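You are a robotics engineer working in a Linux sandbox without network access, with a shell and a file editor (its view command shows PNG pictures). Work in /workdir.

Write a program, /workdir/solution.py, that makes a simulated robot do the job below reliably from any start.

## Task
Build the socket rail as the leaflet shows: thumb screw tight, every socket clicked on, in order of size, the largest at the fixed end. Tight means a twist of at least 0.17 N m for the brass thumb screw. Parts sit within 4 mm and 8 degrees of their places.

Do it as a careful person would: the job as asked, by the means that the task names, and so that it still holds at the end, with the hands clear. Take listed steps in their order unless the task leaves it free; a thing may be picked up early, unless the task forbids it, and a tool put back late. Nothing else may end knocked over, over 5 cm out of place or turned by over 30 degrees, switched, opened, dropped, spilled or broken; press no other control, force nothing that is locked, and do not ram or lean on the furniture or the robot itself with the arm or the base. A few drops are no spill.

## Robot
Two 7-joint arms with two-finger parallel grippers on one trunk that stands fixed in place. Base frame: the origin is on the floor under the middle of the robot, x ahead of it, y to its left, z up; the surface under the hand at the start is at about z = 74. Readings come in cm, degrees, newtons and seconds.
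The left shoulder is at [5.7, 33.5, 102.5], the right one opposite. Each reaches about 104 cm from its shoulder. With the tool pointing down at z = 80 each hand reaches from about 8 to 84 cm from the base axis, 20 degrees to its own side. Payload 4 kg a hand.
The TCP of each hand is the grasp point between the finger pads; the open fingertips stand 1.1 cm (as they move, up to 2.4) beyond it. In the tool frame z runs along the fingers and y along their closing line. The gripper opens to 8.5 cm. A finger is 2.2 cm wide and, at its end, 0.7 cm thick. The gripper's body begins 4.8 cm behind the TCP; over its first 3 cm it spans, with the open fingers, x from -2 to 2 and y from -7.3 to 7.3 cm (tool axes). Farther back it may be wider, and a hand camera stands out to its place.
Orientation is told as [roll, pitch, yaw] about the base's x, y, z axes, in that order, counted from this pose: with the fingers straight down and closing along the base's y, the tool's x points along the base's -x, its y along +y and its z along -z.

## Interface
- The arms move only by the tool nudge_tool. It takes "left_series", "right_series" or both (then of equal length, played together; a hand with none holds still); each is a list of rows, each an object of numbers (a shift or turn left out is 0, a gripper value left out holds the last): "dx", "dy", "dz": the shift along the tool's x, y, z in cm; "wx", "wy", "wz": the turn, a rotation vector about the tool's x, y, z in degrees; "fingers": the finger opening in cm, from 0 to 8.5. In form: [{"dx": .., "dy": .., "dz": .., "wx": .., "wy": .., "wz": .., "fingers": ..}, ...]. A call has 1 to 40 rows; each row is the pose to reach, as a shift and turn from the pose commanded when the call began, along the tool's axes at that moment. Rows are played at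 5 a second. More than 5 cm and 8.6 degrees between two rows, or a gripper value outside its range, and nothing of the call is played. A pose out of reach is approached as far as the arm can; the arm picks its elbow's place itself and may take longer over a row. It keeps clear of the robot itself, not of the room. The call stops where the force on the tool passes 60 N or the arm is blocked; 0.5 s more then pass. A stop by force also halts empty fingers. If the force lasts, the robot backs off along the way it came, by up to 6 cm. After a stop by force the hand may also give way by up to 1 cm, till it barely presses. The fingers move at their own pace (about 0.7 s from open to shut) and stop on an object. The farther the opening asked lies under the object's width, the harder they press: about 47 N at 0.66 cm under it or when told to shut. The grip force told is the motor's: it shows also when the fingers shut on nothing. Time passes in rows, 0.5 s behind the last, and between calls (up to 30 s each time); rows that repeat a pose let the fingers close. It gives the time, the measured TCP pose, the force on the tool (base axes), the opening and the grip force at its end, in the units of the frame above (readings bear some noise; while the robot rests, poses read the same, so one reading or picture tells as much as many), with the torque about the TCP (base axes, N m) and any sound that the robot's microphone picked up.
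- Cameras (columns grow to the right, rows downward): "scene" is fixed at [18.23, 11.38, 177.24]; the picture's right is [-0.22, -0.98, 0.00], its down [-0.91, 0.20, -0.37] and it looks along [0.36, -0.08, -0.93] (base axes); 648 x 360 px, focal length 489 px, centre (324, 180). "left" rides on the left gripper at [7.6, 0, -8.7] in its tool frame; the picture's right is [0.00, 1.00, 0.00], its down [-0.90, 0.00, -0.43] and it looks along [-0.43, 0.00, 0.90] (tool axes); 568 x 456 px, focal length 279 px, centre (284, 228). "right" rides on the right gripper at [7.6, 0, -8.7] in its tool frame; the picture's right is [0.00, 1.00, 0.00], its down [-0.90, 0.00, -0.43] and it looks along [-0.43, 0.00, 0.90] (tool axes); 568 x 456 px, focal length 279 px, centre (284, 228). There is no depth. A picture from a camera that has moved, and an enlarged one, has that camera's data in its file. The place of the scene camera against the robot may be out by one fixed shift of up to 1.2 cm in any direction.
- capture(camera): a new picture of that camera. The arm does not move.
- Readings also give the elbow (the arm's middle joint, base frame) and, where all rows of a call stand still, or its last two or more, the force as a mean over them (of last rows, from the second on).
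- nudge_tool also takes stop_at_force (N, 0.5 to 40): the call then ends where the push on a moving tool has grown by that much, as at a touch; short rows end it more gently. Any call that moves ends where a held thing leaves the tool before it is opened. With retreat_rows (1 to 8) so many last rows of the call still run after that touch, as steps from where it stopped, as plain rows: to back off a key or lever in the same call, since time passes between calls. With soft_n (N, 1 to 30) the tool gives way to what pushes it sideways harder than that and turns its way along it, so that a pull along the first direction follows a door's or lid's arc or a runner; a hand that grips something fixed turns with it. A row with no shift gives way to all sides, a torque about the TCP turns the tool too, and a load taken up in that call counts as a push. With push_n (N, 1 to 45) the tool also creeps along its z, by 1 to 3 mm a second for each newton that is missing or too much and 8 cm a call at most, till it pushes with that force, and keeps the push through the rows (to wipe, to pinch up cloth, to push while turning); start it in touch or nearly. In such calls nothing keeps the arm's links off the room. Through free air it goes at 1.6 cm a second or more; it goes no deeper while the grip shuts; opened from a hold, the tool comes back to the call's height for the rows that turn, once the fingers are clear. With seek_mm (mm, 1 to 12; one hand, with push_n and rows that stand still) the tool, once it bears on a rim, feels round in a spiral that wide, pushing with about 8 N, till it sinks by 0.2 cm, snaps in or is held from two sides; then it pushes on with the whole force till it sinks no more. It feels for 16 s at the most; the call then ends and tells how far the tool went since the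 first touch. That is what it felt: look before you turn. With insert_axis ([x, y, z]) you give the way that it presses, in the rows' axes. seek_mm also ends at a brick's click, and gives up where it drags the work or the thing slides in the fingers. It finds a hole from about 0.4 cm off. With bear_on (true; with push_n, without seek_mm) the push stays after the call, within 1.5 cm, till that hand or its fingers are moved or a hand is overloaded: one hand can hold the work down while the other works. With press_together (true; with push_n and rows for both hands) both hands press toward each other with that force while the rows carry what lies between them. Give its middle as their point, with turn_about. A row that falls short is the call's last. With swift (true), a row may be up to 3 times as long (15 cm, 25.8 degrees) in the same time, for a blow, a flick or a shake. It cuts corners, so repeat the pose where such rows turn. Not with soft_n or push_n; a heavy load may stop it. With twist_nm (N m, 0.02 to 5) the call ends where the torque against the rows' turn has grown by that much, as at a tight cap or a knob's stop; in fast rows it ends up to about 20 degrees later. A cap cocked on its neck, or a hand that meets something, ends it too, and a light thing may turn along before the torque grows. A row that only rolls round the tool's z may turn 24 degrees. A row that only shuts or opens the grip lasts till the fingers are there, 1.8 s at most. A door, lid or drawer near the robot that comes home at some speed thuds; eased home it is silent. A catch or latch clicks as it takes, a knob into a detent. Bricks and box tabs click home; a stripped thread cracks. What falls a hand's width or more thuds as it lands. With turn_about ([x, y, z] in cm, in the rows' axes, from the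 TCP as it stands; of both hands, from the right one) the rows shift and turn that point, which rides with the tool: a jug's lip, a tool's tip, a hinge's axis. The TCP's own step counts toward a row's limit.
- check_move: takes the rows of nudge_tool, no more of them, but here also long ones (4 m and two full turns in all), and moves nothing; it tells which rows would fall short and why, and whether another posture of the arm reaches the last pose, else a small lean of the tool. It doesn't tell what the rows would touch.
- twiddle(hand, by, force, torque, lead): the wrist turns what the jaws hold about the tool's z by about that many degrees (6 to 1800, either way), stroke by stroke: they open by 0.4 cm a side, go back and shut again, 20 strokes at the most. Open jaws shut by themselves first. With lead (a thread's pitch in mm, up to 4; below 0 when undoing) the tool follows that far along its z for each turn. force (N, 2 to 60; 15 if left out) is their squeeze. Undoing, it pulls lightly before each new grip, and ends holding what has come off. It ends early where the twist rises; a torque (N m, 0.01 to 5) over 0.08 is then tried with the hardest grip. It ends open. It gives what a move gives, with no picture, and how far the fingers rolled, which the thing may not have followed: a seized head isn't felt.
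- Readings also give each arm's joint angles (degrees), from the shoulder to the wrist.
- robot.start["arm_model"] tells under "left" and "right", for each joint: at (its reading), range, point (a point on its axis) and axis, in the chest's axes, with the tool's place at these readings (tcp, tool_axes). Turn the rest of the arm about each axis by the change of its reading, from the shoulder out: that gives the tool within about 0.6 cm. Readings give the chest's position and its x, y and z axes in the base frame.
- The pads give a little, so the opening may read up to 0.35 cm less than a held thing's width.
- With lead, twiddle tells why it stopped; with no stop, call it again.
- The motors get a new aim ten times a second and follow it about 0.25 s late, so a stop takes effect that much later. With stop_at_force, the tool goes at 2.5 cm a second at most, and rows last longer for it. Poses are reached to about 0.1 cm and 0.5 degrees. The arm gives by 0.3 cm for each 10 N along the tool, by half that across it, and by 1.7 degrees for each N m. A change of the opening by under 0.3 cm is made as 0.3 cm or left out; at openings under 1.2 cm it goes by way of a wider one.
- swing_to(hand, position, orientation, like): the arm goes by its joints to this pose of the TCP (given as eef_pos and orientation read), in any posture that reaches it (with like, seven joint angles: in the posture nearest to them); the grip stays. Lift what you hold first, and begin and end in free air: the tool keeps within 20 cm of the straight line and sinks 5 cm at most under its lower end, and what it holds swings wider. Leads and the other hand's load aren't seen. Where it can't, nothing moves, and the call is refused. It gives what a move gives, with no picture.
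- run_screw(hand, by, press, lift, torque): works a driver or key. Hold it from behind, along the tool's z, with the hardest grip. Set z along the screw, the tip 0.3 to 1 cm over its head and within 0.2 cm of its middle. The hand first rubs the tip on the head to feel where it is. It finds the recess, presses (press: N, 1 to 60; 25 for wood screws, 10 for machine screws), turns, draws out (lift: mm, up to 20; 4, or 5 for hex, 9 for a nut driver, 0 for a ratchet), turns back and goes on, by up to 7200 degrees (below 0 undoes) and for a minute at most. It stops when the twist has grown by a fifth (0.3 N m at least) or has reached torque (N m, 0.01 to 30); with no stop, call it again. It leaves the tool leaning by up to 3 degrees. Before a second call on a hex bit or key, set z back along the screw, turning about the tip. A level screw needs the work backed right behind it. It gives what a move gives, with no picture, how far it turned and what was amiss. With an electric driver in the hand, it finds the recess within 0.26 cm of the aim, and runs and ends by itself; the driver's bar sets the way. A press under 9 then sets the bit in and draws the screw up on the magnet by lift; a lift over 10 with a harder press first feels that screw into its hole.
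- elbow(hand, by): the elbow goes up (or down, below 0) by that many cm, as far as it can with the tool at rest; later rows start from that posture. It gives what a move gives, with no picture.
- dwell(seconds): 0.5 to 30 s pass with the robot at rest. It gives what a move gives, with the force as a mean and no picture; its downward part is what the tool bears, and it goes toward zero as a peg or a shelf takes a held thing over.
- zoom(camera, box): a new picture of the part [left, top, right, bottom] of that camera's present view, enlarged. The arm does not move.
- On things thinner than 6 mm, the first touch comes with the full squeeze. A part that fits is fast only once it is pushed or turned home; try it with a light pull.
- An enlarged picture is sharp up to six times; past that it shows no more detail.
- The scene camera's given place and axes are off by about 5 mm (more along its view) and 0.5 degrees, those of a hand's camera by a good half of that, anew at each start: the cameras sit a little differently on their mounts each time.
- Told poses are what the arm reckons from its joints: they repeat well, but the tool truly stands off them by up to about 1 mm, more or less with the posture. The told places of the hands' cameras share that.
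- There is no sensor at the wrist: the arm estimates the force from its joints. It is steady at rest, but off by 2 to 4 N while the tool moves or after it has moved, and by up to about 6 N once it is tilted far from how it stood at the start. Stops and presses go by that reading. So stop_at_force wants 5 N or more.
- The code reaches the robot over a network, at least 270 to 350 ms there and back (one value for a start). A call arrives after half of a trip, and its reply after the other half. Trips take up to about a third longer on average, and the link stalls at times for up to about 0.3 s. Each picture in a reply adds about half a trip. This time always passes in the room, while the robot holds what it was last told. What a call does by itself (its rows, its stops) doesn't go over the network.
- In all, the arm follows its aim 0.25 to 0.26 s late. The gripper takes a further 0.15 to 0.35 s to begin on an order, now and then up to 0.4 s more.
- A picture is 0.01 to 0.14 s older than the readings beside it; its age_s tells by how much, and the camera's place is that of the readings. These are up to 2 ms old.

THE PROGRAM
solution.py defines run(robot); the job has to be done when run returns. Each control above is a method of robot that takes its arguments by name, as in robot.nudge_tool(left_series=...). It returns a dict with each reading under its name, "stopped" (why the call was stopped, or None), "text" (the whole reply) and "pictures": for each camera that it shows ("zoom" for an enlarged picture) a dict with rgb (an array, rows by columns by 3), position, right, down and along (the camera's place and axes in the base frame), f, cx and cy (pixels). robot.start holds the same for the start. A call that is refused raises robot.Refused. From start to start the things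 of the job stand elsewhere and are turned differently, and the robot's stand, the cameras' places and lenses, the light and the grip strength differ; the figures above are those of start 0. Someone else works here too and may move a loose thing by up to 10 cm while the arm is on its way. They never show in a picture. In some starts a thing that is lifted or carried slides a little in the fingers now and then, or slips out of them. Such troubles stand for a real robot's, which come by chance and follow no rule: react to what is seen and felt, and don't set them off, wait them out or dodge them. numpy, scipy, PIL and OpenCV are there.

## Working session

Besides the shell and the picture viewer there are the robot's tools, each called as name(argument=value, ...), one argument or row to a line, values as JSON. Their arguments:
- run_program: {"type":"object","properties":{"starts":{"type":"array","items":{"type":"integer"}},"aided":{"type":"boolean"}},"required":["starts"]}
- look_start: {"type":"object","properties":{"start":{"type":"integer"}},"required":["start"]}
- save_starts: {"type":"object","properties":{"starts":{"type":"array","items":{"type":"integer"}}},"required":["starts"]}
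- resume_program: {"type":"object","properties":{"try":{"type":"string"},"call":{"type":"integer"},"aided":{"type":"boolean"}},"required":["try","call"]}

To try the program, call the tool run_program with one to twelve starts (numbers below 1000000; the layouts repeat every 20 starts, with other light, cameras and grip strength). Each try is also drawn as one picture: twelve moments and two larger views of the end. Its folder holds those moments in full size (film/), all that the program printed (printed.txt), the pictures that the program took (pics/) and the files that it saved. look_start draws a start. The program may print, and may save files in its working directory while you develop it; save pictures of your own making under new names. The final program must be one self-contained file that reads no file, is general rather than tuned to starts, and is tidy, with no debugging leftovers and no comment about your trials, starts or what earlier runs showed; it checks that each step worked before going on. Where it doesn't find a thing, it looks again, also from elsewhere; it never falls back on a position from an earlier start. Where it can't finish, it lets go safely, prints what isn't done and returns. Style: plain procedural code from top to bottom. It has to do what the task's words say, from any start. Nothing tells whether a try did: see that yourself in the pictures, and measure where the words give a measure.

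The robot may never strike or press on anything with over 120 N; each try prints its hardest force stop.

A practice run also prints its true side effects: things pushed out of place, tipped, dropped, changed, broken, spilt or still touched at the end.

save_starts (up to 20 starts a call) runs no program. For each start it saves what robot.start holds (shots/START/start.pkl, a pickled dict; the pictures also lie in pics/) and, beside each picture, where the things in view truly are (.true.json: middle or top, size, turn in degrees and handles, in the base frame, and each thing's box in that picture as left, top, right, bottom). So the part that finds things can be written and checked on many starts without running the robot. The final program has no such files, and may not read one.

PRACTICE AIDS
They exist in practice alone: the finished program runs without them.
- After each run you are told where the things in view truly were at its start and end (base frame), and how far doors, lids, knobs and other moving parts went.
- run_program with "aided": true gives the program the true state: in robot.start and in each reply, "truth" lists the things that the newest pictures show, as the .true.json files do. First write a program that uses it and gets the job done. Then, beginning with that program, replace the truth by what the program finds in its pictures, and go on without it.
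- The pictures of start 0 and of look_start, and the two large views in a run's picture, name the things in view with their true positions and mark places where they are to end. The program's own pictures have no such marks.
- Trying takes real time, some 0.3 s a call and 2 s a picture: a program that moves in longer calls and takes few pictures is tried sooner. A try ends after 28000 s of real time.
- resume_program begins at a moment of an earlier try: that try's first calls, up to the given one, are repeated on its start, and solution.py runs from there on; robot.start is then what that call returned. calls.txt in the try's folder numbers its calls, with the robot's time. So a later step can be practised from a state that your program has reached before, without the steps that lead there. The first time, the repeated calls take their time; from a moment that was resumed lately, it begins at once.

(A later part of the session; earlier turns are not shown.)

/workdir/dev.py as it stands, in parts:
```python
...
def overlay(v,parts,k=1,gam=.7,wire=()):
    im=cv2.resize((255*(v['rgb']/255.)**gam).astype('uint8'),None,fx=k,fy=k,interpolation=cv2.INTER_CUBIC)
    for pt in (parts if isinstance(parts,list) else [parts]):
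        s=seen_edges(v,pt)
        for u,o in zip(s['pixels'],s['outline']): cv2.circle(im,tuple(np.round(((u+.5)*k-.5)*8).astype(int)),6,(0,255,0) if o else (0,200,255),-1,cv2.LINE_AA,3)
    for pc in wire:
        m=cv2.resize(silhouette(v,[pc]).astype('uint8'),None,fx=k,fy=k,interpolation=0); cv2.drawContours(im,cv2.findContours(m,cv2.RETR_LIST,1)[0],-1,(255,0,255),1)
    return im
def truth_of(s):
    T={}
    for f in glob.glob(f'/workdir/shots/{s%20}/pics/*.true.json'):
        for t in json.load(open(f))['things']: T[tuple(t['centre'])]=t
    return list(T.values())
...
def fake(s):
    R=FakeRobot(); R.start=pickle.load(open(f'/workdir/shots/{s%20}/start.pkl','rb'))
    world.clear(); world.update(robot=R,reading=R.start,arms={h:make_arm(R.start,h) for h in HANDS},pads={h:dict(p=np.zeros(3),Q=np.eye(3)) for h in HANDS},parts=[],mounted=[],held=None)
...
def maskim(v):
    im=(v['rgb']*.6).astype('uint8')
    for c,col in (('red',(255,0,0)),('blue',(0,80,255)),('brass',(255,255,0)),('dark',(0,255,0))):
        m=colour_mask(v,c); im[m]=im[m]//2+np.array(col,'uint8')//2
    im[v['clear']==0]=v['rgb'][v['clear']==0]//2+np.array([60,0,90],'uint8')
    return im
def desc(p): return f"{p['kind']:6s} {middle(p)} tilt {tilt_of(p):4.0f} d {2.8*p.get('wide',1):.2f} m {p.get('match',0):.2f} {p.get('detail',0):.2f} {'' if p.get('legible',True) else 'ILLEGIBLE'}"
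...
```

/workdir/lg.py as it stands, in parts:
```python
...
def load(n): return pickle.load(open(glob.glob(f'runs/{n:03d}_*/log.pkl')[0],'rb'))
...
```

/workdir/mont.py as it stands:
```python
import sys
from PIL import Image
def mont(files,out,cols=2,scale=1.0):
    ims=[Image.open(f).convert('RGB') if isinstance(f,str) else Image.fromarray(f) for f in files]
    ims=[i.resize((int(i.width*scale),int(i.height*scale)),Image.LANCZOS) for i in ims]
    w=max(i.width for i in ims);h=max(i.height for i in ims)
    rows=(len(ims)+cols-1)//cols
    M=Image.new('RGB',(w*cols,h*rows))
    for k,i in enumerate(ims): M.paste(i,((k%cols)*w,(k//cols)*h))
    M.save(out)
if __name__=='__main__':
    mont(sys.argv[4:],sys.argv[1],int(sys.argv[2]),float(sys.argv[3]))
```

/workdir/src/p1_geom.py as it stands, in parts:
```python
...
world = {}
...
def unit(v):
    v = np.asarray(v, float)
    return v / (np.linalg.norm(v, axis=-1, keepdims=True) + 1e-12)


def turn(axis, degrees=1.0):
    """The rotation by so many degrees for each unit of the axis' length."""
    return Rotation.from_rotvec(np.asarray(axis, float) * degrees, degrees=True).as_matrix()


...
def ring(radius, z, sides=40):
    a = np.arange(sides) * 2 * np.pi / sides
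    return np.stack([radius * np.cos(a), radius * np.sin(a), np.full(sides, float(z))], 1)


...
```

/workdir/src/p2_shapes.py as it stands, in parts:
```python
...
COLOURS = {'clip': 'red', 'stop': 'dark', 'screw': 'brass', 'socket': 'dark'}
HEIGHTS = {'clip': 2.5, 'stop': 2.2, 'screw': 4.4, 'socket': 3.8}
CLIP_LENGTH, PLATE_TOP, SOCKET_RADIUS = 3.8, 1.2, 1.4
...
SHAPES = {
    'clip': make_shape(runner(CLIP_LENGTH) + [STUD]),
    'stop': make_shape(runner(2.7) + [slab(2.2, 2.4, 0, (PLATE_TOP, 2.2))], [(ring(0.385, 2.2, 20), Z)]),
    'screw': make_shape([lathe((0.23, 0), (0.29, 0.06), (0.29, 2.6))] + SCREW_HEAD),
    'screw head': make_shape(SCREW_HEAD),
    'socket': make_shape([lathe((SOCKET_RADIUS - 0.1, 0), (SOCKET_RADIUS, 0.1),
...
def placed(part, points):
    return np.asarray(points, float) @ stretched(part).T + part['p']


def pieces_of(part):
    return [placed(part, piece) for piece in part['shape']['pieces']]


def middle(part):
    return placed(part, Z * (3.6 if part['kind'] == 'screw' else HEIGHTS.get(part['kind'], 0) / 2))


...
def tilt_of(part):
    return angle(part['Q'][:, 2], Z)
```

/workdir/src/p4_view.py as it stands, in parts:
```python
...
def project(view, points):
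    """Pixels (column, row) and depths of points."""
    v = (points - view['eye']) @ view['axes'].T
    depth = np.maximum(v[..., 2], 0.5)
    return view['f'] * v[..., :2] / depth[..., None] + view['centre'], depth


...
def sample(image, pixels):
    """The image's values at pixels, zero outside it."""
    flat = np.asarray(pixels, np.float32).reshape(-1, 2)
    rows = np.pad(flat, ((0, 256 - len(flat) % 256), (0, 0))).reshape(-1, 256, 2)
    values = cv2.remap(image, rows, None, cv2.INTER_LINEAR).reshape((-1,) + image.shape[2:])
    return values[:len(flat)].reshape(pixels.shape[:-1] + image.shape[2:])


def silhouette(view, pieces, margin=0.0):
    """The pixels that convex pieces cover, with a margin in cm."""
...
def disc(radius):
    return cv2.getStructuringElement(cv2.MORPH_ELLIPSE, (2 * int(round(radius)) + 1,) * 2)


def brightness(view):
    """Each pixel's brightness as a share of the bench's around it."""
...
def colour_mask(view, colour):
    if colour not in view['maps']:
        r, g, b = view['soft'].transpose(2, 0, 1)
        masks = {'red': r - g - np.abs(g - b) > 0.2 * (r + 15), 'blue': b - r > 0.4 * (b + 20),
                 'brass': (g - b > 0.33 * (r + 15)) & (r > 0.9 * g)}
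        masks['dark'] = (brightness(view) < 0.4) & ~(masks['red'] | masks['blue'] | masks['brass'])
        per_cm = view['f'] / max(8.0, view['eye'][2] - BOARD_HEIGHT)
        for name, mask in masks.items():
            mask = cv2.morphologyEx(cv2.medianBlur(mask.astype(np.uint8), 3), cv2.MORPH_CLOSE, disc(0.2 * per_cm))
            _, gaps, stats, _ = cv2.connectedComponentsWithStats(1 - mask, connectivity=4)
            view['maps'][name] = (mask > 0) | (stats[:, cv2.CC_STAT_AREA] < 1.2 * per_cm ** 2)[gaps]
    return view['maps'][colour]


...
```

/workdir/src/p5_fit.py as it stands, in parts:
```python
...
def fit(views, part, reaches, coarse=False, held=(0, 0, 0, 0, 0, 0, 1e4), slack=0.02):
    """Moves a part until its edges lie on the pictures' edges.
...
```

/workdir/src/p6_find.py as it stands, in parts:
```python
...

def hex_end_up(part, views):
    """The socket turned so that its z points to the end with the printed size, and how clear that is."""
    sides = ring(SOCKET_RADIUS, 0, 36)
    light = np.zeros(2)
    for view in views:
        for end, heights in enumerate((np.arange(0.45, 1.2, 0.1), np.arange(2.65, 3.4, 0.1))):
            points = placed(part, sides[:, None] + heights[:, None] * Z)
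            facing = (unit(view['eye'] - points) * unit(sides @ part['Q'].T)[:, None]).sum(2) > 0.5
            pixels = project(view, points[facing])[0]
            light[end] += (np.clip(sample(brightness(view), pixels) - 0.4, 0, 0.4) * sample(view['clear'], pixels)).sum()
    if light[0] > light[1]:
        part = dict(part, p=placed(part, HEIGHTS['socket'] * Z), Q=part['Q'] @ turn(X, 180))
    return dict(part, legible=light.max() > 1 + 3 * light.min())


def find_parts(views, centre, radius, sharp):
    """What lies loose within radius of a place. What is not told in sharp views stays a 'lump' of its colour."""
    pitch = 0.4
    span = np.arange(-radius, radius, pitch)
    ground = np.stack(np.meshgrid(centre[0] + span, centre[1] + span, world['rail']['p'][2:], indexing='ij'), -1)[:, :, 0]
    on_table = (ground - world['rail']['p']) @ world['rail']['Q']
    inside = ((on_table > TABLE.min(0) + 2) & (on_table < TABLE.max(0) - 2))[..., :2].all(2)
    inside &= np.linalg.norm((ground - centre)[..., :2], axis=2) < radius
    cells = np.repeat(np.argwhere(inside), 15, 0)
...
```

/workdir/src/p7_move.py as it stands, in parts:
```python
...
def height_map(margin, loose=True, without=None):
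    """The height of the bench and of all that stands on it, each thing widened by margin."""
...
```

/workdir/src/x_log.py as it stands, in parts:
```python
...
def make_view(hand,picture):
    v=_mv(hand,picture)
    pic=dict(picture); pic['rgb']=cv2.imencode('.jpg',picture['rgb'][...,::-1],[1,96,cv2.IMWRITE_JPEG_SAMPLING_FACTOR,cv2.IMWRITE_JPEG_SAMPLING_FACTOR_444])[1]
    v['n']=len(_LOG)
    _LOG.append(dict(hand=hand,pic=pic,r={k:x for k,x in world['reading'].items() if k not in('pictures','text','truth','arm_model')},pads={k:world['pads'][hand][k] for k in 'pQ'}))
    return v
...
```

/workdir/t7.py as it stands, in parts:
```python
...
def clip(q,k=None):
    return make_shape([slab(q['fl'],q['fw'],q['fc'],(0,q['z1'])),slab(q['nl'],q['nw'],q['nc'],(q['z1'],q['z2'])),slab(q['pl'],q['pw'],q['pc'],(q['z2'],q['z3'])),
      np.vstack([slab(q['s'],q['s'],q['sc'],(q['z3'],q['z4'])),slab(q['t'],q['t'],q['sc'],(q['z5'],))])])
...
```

```bash
cd /workdir; cat >> dev.py <<'E'
def loadlog(run):
    D=pickle.load(open(f'/workdir/runs/{run}/log.pkl','rb')); s=int(run.split('start')[1]); fake(s)
    for n in D['notes']:
        if n[0]=='rail': world['rail']=dict(p=n[1],Q=n[2],shape=SHAPES['rail'],colour=None)
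    return D,s
def getview(D,n):
    l=D['views'][n]; world['reading']=l['r']; world['pads'][l['hand']]=l['pads']
    return make_view(l['hand'],dict(l['pic'],rgb=np.ascontiguousarray(cv2.imdecode(l['pic']['rgb'],1)[...,::-1])))
E
cat >> src/p6_find.py <<'E'
def sharpen(part, views):
    """A roughly posed part, fitted closely to the edges in the views."""
    held = (0, 0, 0, 0, 0, 0, 0 if part['kind'] == 'socket' else 1e4)
    part = dict(part, colour=None if part['kind'] == 'screw' else part['colour'])
    part = dict(fit(views, part, [0.3, 0.25, 0.2, 0.15, 0.12, 0.1, 0.08, 0.08], held=held, slack=0.03),
                colour=COLOURS[part['kind']])
    return hex_end_up(part, views) if part['kind'] == 'socket' else part


E
cat > t14.py <<'E'
exec(open('dev.py').read())
ims=[]; E=[]
for run in sys.argv[1:]:
    D,s=loadlog(run); T=truth_of(s); print(run,[n[1:] for n in D['notes'] if n[0]=='cal'])
    for n in D['notes']:
        if n[0]!='look': continue
        V=[getview(D,i) for i in n[2]]; t=time.time(); P=find_parts(V,n[1],7,True); bad=False
        for i,p in enumerate(P):
            far=np.linalg.norm((p['p']-n[1])[:2])
            if p['kind']=='lump':
                if far<5.5: print('  lump',n[2],p['colour'],p['p']); bad=True
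                continue
            m=p['match']; p=P[i]=sharpen(p,p['views']); far=np.linalg.norm((middle(p)-n[1])[:2])
            if far>5.5: continue
            t=min(T,key=lambda t:np.linalg.norm(middle(p)-t['centre'])); d=middle(p)-t['centre']; known=np.linalg.norm(d)<2.5
            b=(known and (p['kind'] not in t['name'] or np.linalg.norm(d)>.3 or abs(t['tilt']-tilt_of(p))>4)) or p['match']<.5 or not p.get('legible',1)
            if known: E.append((p['kind'],t['name'][:11],d,tilt_of(p)-t['tilt'],2.8*p['wide'],p['match'],m))
            if b or not known: print('  ','BAD' if b else '   ',n[2],desc(p),'c %.2f'%m,*(('|',t['name'][:12],d,t['tilt']) if known else ()))
            bad|=b
        if bad: ims+=[overlay(v,[p for p in P if p['kind']!='lump']) for v in V]+[maskim(V[0])]
for k in sorted({e[1] for e in E}):
    e=[x for x in E if x[1]==k]; print(k,len(e),'d',np.median([x[2] for x in e],0),np.median(np.abs([x[2] for x in e]),0),'tilt',np.median(np.abs([x[3] for x in e])).round(1),'w',np.percentile([x[4] for x in e],[0,50,100]),'m',np.percentile([x[5] for x in e],[0,50]),np.percentile([x[6] for x in e],[0,50]))
if ims: mont(ims[:20],'m1.png',4,.75)
E
time python3 t14.py 012_start10 012_start11 012_start12 012_start19
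```

```text
012_start10 [('left', np.float64(0.7715809106044168)), ('right', np.float64(0.7609047197543918))]
       [18, 19, 20] socket [70.63 34.31 76.45] tilt   90 d 2.22 m 0.77 0.45  c 0.81
   BAD [21, 22, 23] socket [63.46 33.38 77.19] tilt    0 d 3.50 m 0.84 0.19 ILLEGIBLE c 0.85 | twenty-four  [0.06 0.08 0.09] 0
   BAD [30, 31, 32] socket [69.91 14.29 77.24] tilt    0 d 3.23 m 0.84 0.22 ILLEGIBLE c 0.88 | twenty-two m [0.11 0.09 0.14] 0
       [60, 61, 62] screw  [ 41.94 -33.45  75.36] tilt   90 d 2.80 m 0.64 0.51  c 0.86
012_start11 [('left', np.float64(0.7781614095161992)), ('right', np.float64(0.7567843905768914))]
       [15, 16, 17] socket [69.45 41.91 76.76] tilt   91 d 3.09 m 0.78 0.41  c 0.86
       [51, 52, 53] screw  [ 43.21 -20.97  75.33] tilt   91 d 2.80 m 0.57 0.37  c 0.76
012_start12 [('left', np.float64(0.8338396829617488)), ('right', np.float64(0.8548481741464986))]
       [18, 19, 20] socket [72.66 33.6  76.37] tilt   90 d 2.22 m 0.76 0.44  c 0.78
   BAD [21, 22, 23] socket [67.15 25.16 76.99] tilt    0 d 2.90 m 0.59 0.24 ILLEGIBLE c 0.79 | nineteen mil [-0.05  0.06 -0.11] 0
  lump [36, 37, 38] dark [61.5   5.51 77.75]
       [48, 49, 50] screw  [ 42.73 -24.63  75.32] tilt   90 d 2.80 m 0.71 0.50  c 0.78
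012_start19 [('left', np.float64(0.7598261987021827)), ('right', np.float64(0.837307296877128))]
       [21, 22, 23] socket [73.29 25.12 76.29] tilt   90 d 2.21 m 0.79 0.44  c 0.81
   BAD [24, 25, 26] socket [62.26 20.08 76.87] tilt    2 d 2.85 m 0.49 0.24  c 0.84 | nineteen mil [ 0.06 -0.02 -0.23] 0
       [57, 58, 59] screw  [ 52.98 -31.73  76.58] tilt   90 d 2.80 m 0.67 0.58  c 0.87
black rail  4 d [-0.   -0.04  0.03] [0.03 0.05 0.03] tilt 0.3 w [2.8 2.8 2.8] m [0.72 0.75] [0.84 0.87]
fifteen mil 3 d [-0.04  0.    0.08] [0.05 0.01 0.08] tilt 0.4 w [2.48 2.48 2.49] m [0.8 0.8] [0.84 0.84]
nineteen mi 4 d [ 0.01  0.04 -0.06] [0.05 0.04 0.09] tilt 0.2 w [2.85 2.9  2.91] m [0.49 0.67] [0.79 0.85]
red rail cl 34 d [-0.02 -0.    0.05] [0.03 0.04 0.06] tilt 0.3 w [2.8 2.8 2.8] m [0.65 0.71] [0.92 0.96]
seventeen m 4 d [ 0.02  0.04 -0.02] [0.03 0.04 0.09] tilt 0.4 w [2.66 2.67 2.89] m [0.53 0.68] [0.72 0.8 ]
ten millime 1 d [-0.03  0.03  0.01] [0.03 0.03 0.01] tilt 0.4 w [2.22 2.22 2.22] m [0.77 0.77] [0.84 0.84]
thirteen mi 4 d [ 0.02  0.02 -0.01] [0.07 0.04 0.03] tilt 0.4 w [2.33 2.35 2.38] m [0.6  0.77] [0.81 0.81]
twenty-four 4 d [ 0.01  0.05 -0.04] [0.04 0.05 0.08] tilt 0.1 w [3.5  3.5  3.54] m [0.61 0.79] [0.8  0.85]
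twenty-one  4 d [0.05 0.07 0.17] [0.06 0.07 0.17] tilt 0.3 w [3.08 3.09 3.1 ] m [0.7  0.74] [0.74 0.82]
twenty-two  4 d [ 0.03  0.01 -0.02] [0.05 0.02 0.03] tilt 0.1 w [3.23 3.24 3.25] m [0.58 0.79] [0.78 0.83]
real	0m28.400s
user	0m28.927s
sys	0m0.344s
```

View /workdir/m1.png

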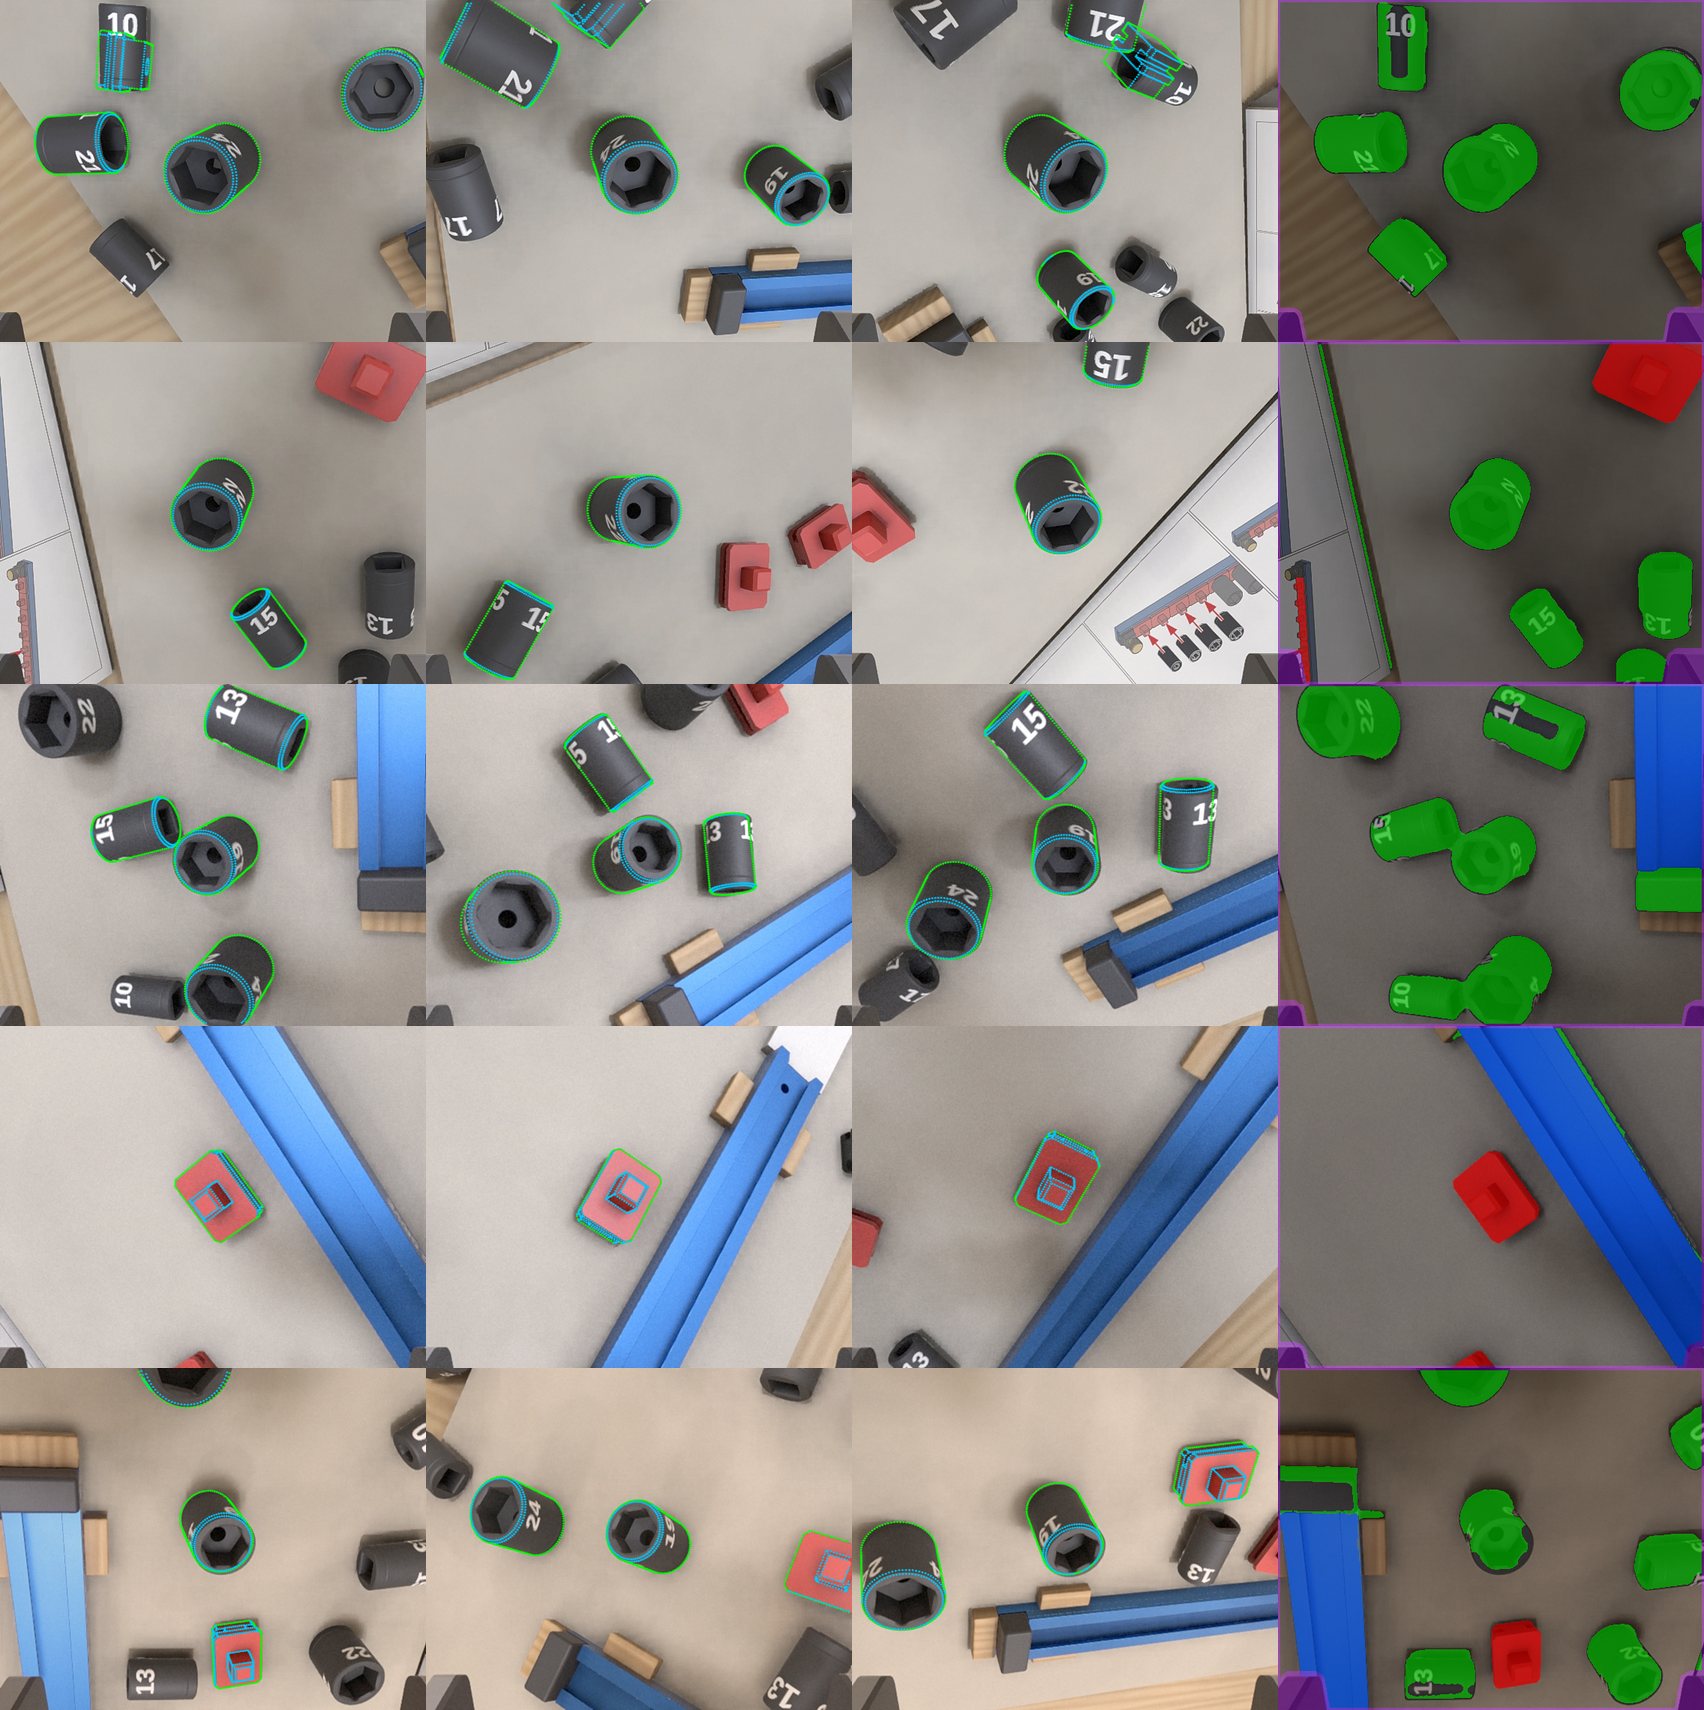

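```bash
cd /workdir; cat > t15.py <<'E'
exec(open('dev.py').read())
ims=[]
for run in sys.argv[1:]:
    D,s=loadlog(run); A=[];B=[]
    for n in D['notes']:
        if n[0]!='look': continue
        V=[getview(D,i) for i in n[2]]; P=[sharpen(p,p['views']) for p in find_parts(V,n[1],5,True) if p['kind'] in('socket','stop')]
        for v in V:
            r,g,b=v['soft'].transpose(2,0,1); br=brightness(v); ch=(b+5)/(r+5); ok=(v['clear']>0)&(br>.7)&(ch<1.15)
            rel=ch/np.percentile(ch[ok],80)
            for p in P:
                if p['match']<.55: continue
                m=silhouette(v,pieces_of(p)).astype('uint8'); inn=cv2.erode(m,disc(3))>0; out=(cv2.dilate(m,disc(18))>0)&(cv2.dilate(m,disc(4))==0)
                A.append(np.c_[br[inn],rel[inn]]); B.append(np.c_[br[out],rel[out]])
    H=[np.log1p(np.histogram2d(*np.vstack(x).T[::-1],bins=(200,300),range=((.7,1.5),(0,1.2)))[0]) for x in (A,B)]
    im=np.uint8(np.dstack([H[1],H[0],0*H[0]]).clip(0,6)*42)[::-1].copy(); im[:,::25,2]=200; im[::25,:,2]=200; im[125,:]=255; im[:,100]=255; ims.append(im)
mont(ims,'m1.png',2,2)
E
python3 t15.py 012_start10 012_start11 012_start12 012_start19
```

```text
(no output)
```

View /workdir/m1.png

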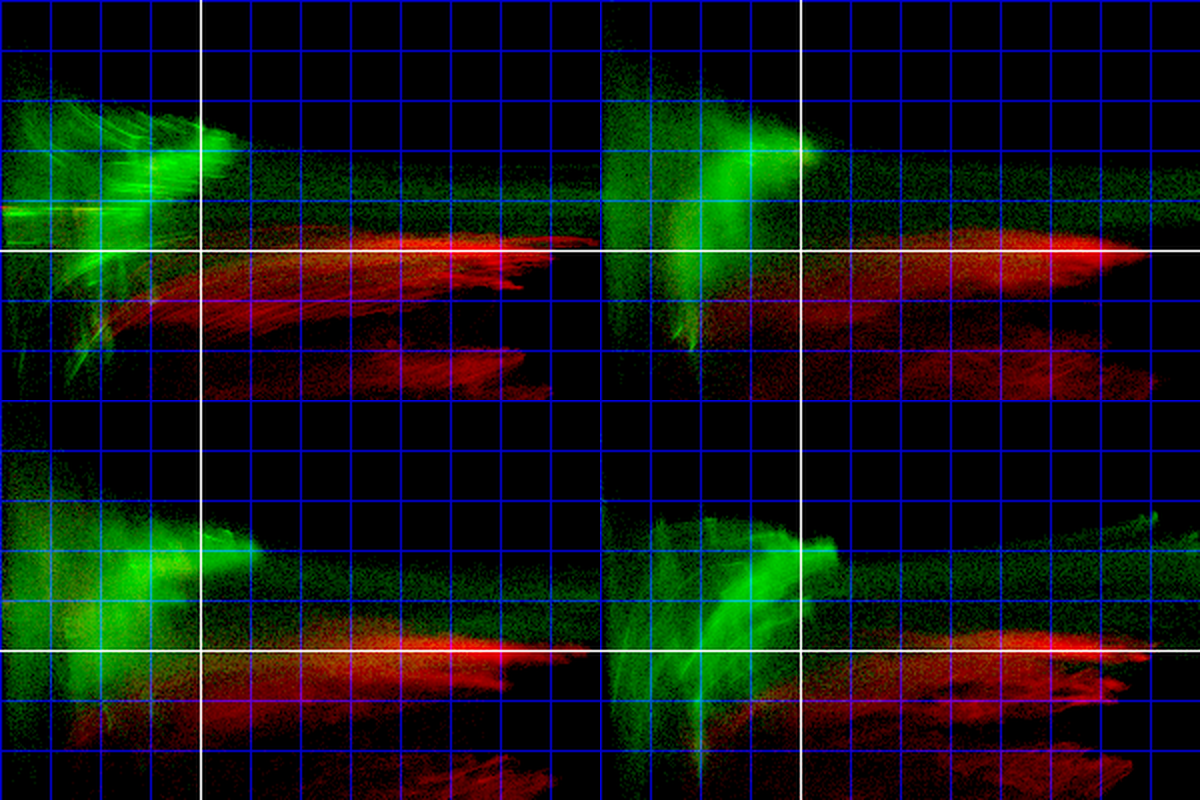

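```bash
cd /workdir; python3 - <<'E'
s=open('/workdir/src/p4_view.py').read()
s=s.replace('''        masks['dark'] = (brightness(view) < 0.4) & ~(masks['red'] | masks['blue'] | masks['brass'])
''','''        plain = ~(masks['red'] | masks['blue'] | masks['brass'])
        coolness = (b + 5) / (r + 5)
        coolness /= np.percentile(coolness[plain & (view['clear'] > 0) & (brightness(view) > 0.7) & (coolness < 1.15)], 80)
        masks['dark'] = plain & (brightness(view) < np.interp(coolness, (0.95, 1.12), (0.3, 0.65)))
''')
s=s.replace('''            _, gaps, stats, _ =''','''            if name == 'dark':
                mask = cv2.morphologyEx(mask, cv2.MORPH_OPEN, disc(0.12 * per_cm))
            _, gaps, stats, _ =''')
open('/workdir/src/p4_view.py','w').write(s)
s=open('/workdir/src/p6_find.py').read()
a=s.index("def hex_end_up"); b=s.index("def find_parts")
s=s[:a]+'''def hex_end_up(part, views):
    """The socket turned so that its z points to the end with the printed size; 'legible' if that is clear."""
    sides, heights = ring(SOCKET_RADIUS, 0, 60), np.arange(0.45, 3.4, 0.1)
    light = np.zeros(len(heights))
    for view in views:
        points = placed(part, sides[:, None] + heights[:, None] * Z)
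        facing = (unit(view['eye'] - points[:, 15]) * unit(sides @ part['Q'].T)).sum(1) > 0.25
        pixels = project(view, points[facing])[0]
        shade = sample(brightness(view), pixels)
        printed = np.clip(shade - np.median(shade[:, 9:21], axis=1, keepdims=True) - 0.1, 0, 0.2)
        light += (printed * sample(view['clear'], pixels).min(1, keepdims=True)).sum(0)
    ends = light[:8].sum(), light[-8:].sum()
    if ends[0] > ends[1]:
        part = dict(part, p=placed(part, HEIGHTS['socket'] * Z), Q=part['Q'] @ turn(X, 180))
    return dict(part, legible=max(ends) > 1 + 3 * min(ends))


'''+s[b:]
open('/workdir/src/p6_find.py','w').write(s)
E
time python3 t14.py 012_start10 012_start11 012_start12 012_start19
cat > t16.py <<'E'
exec(open('dev.py').read())
ims=[]
for run in sys.argv[1:]:
    D,s=loadlog(run); V=[getview(D,i) for n in D['notes'] if n[0]=='survey' for i in n[1]]; T=truth_of(s)
    P=find_parts(V,placed(world['rail'],[14,-5,0]),65,False)
    print(run,[(p['colour'][0],p['p'].round().tolist(),round(len(p['shape']['pieces'][0])/4*.064,1),round(min(np.linalg.norm(p['p']-t['centre']) for t in T),1)) for p in P if min(np.linalg.norm(p['p']-t['centre']) for t in T)>1 or len(p['shape']['pieces'][0])/4*.064<8])
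    H=height_map(0); world['parts']=P; H=height_map(0); ims.append(np.dstack([np.uint8(np.clip(H[450:1600,300:950].T[::-1,::-1]-73,0,8)*31)]*3))
mont(ims,'m2.png',2,.7)
E
python3 t16.py 012_start10 012_start11 012_start12 012_start19
```

```text
012_start10 [('left', np.float64(0.7715809106044168)), ('right', np.float64(0.7609047197543918))]
       [18, 19, 20] socket [70.63 34.3  76.44] tilt   90 d 2.22 m 0.80 0.45  c 0.87
       [60, 61, 62] screw  [ 41.94 -33.45  75.36] tilt   90 d 2.80 m 0.65 0.51  c 0.86
012_start11 [('left', np.float64(0.7781614095161992)), ('right', np.float64(0.7567843905768914))]
       [15, 16, 17] socket [69.44 41.91 76.76] tilt   91 d 3.09 m 0.80 0.42  c 0.91
   BAD [51, 52, 53] screw  [ 43.21 -20.93  75.29] tilt   96 d 2.80 m 0.42 0.27  c 0.76
012_start12 [('left', np.float64(0.8338396829617488)), ('right', np.float64(0.8548481741464986))]
       [18, 19, 20] socket [72.66 33.61 76.37] tilt   90 d 2.22 m 0.77 0.45  c 0.83
  lump [36, 37, 38] dark [61.5   5.51 77.75]
       [48, 49, 50] screw  [ 42.72 -24.63  75.3 ] tilt   89 d 2.80 m 0.69 0.46  c 0.76
012_start19 [('left', np.float64(0.7598261987021827)), ('right', np.float64(0.837307296877128))]
       [21, 22, 23] socket [73.29 25.11 76.29] tilt   90 d 2.21 m 0.82 0.42  c 0.91
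       [57, 58, 59] screw  [ 52.99 -31.73  76.58] tilt   90 d 2.80 m 0.68 0.57  c 0.86
black rail  4 d [-0.   -0.04  0.03] [0.03 0.05 0.03] tilt 0.3 w [2.8 2.8 2.8] m [0.73 0.79] [0.89 0.94]
fifteen mil 3 d [-0.04 -0.    0.07] [0.05 0.01 0.07] tilt 0.5 w [2.48 2.48 2.48] m [0.8  0.81] [0.86 0.88]
nineteen mi 4 d [0.02 0.01 0.04] [0.06 0.04 0.06] tilt 0.2 w [2.89 2.9  2.9 ] m [0.78 0.8 ] [0.87 0.89]
red rail cl 34 d [-0.02 -0.    0.05] [0.03 0.04 0.06] tilt 0.3 w [2.8 2.8 2.8] m [0.65 0.71] [0.92 0.96]
seventeen m 4 d [0.02 0.03 0.05] [0.04 0.03 0.05] tilt 0.3 w [2.66 2.66 2.67] m [0.7  0.75] [0.81 0.85]
ten millime 1 d [-0.03  0.03  0.  ] [0.03 0.03 0.  ] tilt 0.4 w [2.22 2.22 2.22] m [0.78 0.78] [0.87 0.87]
thirteen mi 4 d [ 0.02  0.02 -0.01] [0.07 0.04 0.04] tilt 0.3 w [2.33 2.35 2.35] m [0.77 0.8 ] [0.85 0.89]
twenty-four 4 d [0.01 0.01 0.05] [0.06 0.02 0.08] tilt 0.1 w [3.49 3.5  3.5 ] m [0.78 0.81] [0.9  0.93]
twenty-one  4 d [0.05 0.07 0.17] [0.06 0.07 0.17] tilt 0.3 w [3.08 3.08 3.09] m [0.72 0.76] [0.84 0.89]
twenty-two  4 d [ 0.02 -0.01  0.06] [0.06 0.04 0.07] tilt 0.2 w [3.23 3.23 3.24] m [0.78 0.81] [0.83 0.88]
012_start10 [('r', [63.0, 9.0, 78.0], 43.1, np.float64(1.4)), ('r', [59.0, -12.0, 78.0], 43.1, np.float64(1.4)), ('r', [62.0, 3.0, 78.0], 41.1, np.float64(1.3)), ('r', [66.0, -30.0, 77.0], 40.2, np.float64(1.2)), ('r', [72.0, -9.0, 78.0], 41.8, np.float64(1.6)), ('r', [57.0, -30.0, 76.0], 40.6, np.float64(1.5)), ('r', [75.0, -29.0, 77.0], 36.8, np.float64(1.2)), ('r', [64.0, -23.0, 77.0], 32.8, np.float64(1.0)), ('r', [78.0, -30.0, 75.0], 2.4, np.float64(2.3)), ('b', [42.0, -33.0, 76.0], 7.7, np.float64(15.1)), ('d', [43.0, -9.0, 77.0], 22.9, np.float64(1.3)), ('d', [68.0, 38.0, 78.0], 31.4, np.float64(1.5)), ('d', [61.0, 19.0, 77.0], 21.0, np.float64(1.0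)), ('d', [62.0, 41.0, 77.0], 29.8, np.float64(1.1)), ('d', [67.0, 22.0, 77.0], 19.1, np.float64(1.2)), ('d', [70.0, 34.0, 77.0], 17.5, np.float64(5.1)), ('d', [69.0, 41.0, 77.0], 8.0, np.float64(2.0))]
012_start11 [('r', [74.0, -6.0, 78.0], 52.8, np.float64(1.6)), ('r', [63.0, -7.0, 78.0], 43.8, np.float64(1.4)), ('r', [73.0, 7.0, 78.0], 46.2, np.float64(1.6)), ('r', [78.0, -21.0, 76.0], 41.2, np.float64(1.0)), ('r', [68.0, -21.0, 77.0], 35.2, np.float64(1.2)), ('r', [73.0, -30.0, 76.0], 40.3, np.float64(1.8)), ('r', [70.0, -15.0, 77.0], 37.1, np.float64(1.2)), ('r', [76.0, -31.0, 75.0], 3.1, np.float64(1.7)), ('b', [43.0, -21.0, 76.0], 6.3, np.float64(14.8)), ('d', [69.0, 41.0, 78.0], 37.3, np.float64(7.5)), ('d', [61.0, 44.0, 76.0], 31.0, np.float64(1.2)), ('d', [70.0, 44.0, 75.0], 4.7, np.float64(9.4)), ('d', [61.0, 47.0, 75.0], 2.3, np.float64(2.2))]
012_start12 [('r', [64.0, 5.0, 77.0], 45.2, np.float64(1.2)), ('r', [71.0, 13.0, 78.0], 43.8, np.float64(1.8)), ('r', [63.0, -11.0, 77.0], 40.2, np.float64(1.2)), ('r', [67.0, -20.0, 77.0], 37.3, np.float64(1.0)), ('r', [68.0, -26.0, 77.0], 38.1, np.float64(1.4)), ('r', [78.0, 14.0, 77.0], 42.1, np.float64(1.7)), ('r', [80.0, -27.0, 79.0], 3.6, np.float64(3.7)), ('r', [74.0, 14.0, 76.0], 3.8, np.float64(1.6)), ('r', [81.0, 14.0, 76.0], 2.5, np.float64(1.7)), ('r', [69.0, -29.0, 76.0], 2.4, np.float64(2.0)), ('b', [43.0, -25.0, 76.0], 6.7, np.float64(20.6)), ('d', [71.0, 24.0, 77.0], 22.6, np.float64(1.1)), ('d', [71.0, 41.0, 77.0], 32.3, np.float64(1.3)), ('d', [72.0, 33.0, 77.0], 18.8, np.float64(4.9)), ('d', [73.0, 43.0, 75.0], 3.2, np.float64(2.8))]
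012_start19 [('r', [59.0, 5.0, 78.0], 45.4, np.float64(1.3)), ('r', [60.0, -14.0, 77.0], 42.1, np.float64(1.1)), ('r', [64.0, 11.0, 78.0], 42.1, np.float64(1.4)), ('r', [80.0, -23.0, 77.0], 50.2, np.float64(2.0)), ('r', [68.0, -2.0, 78.0], 42.8, np.float64(1.4)), ('r', [67.0, -23.0, 77.0], 34.0, np.float64(1.3)), ('r', [61.0, -28.0, 77.0], 35.9, np.float64(1.2)), ('r', [83.0, -25.0, 75.0], 2.8, np.float64(1.8)), ('r', [69.0, -26.0, 76.0], 1.8, np.float64(1.9)), ('b', [53.0, -32.0, 77.0], 7.5, np.float64(8.9)), ('d', [67.0, 38.0, 77.0], 28.7, np.float64(1.5)), ('d', [60.0, 35.0, 77.0], 24.4, np.float64(1.2)), ('d', [60.0, 10.0, 78.0], 17.0, np.float64(1.4)), ('d', [74.0, 25.0, 77.0], 12.3, np.float64(7.8)), ('d', [67.0, 42.0, 75.0], 3.3, np.float64(2.0))]
real	0m20.239s
user	0m20.852s
sys	0m0.306s
```

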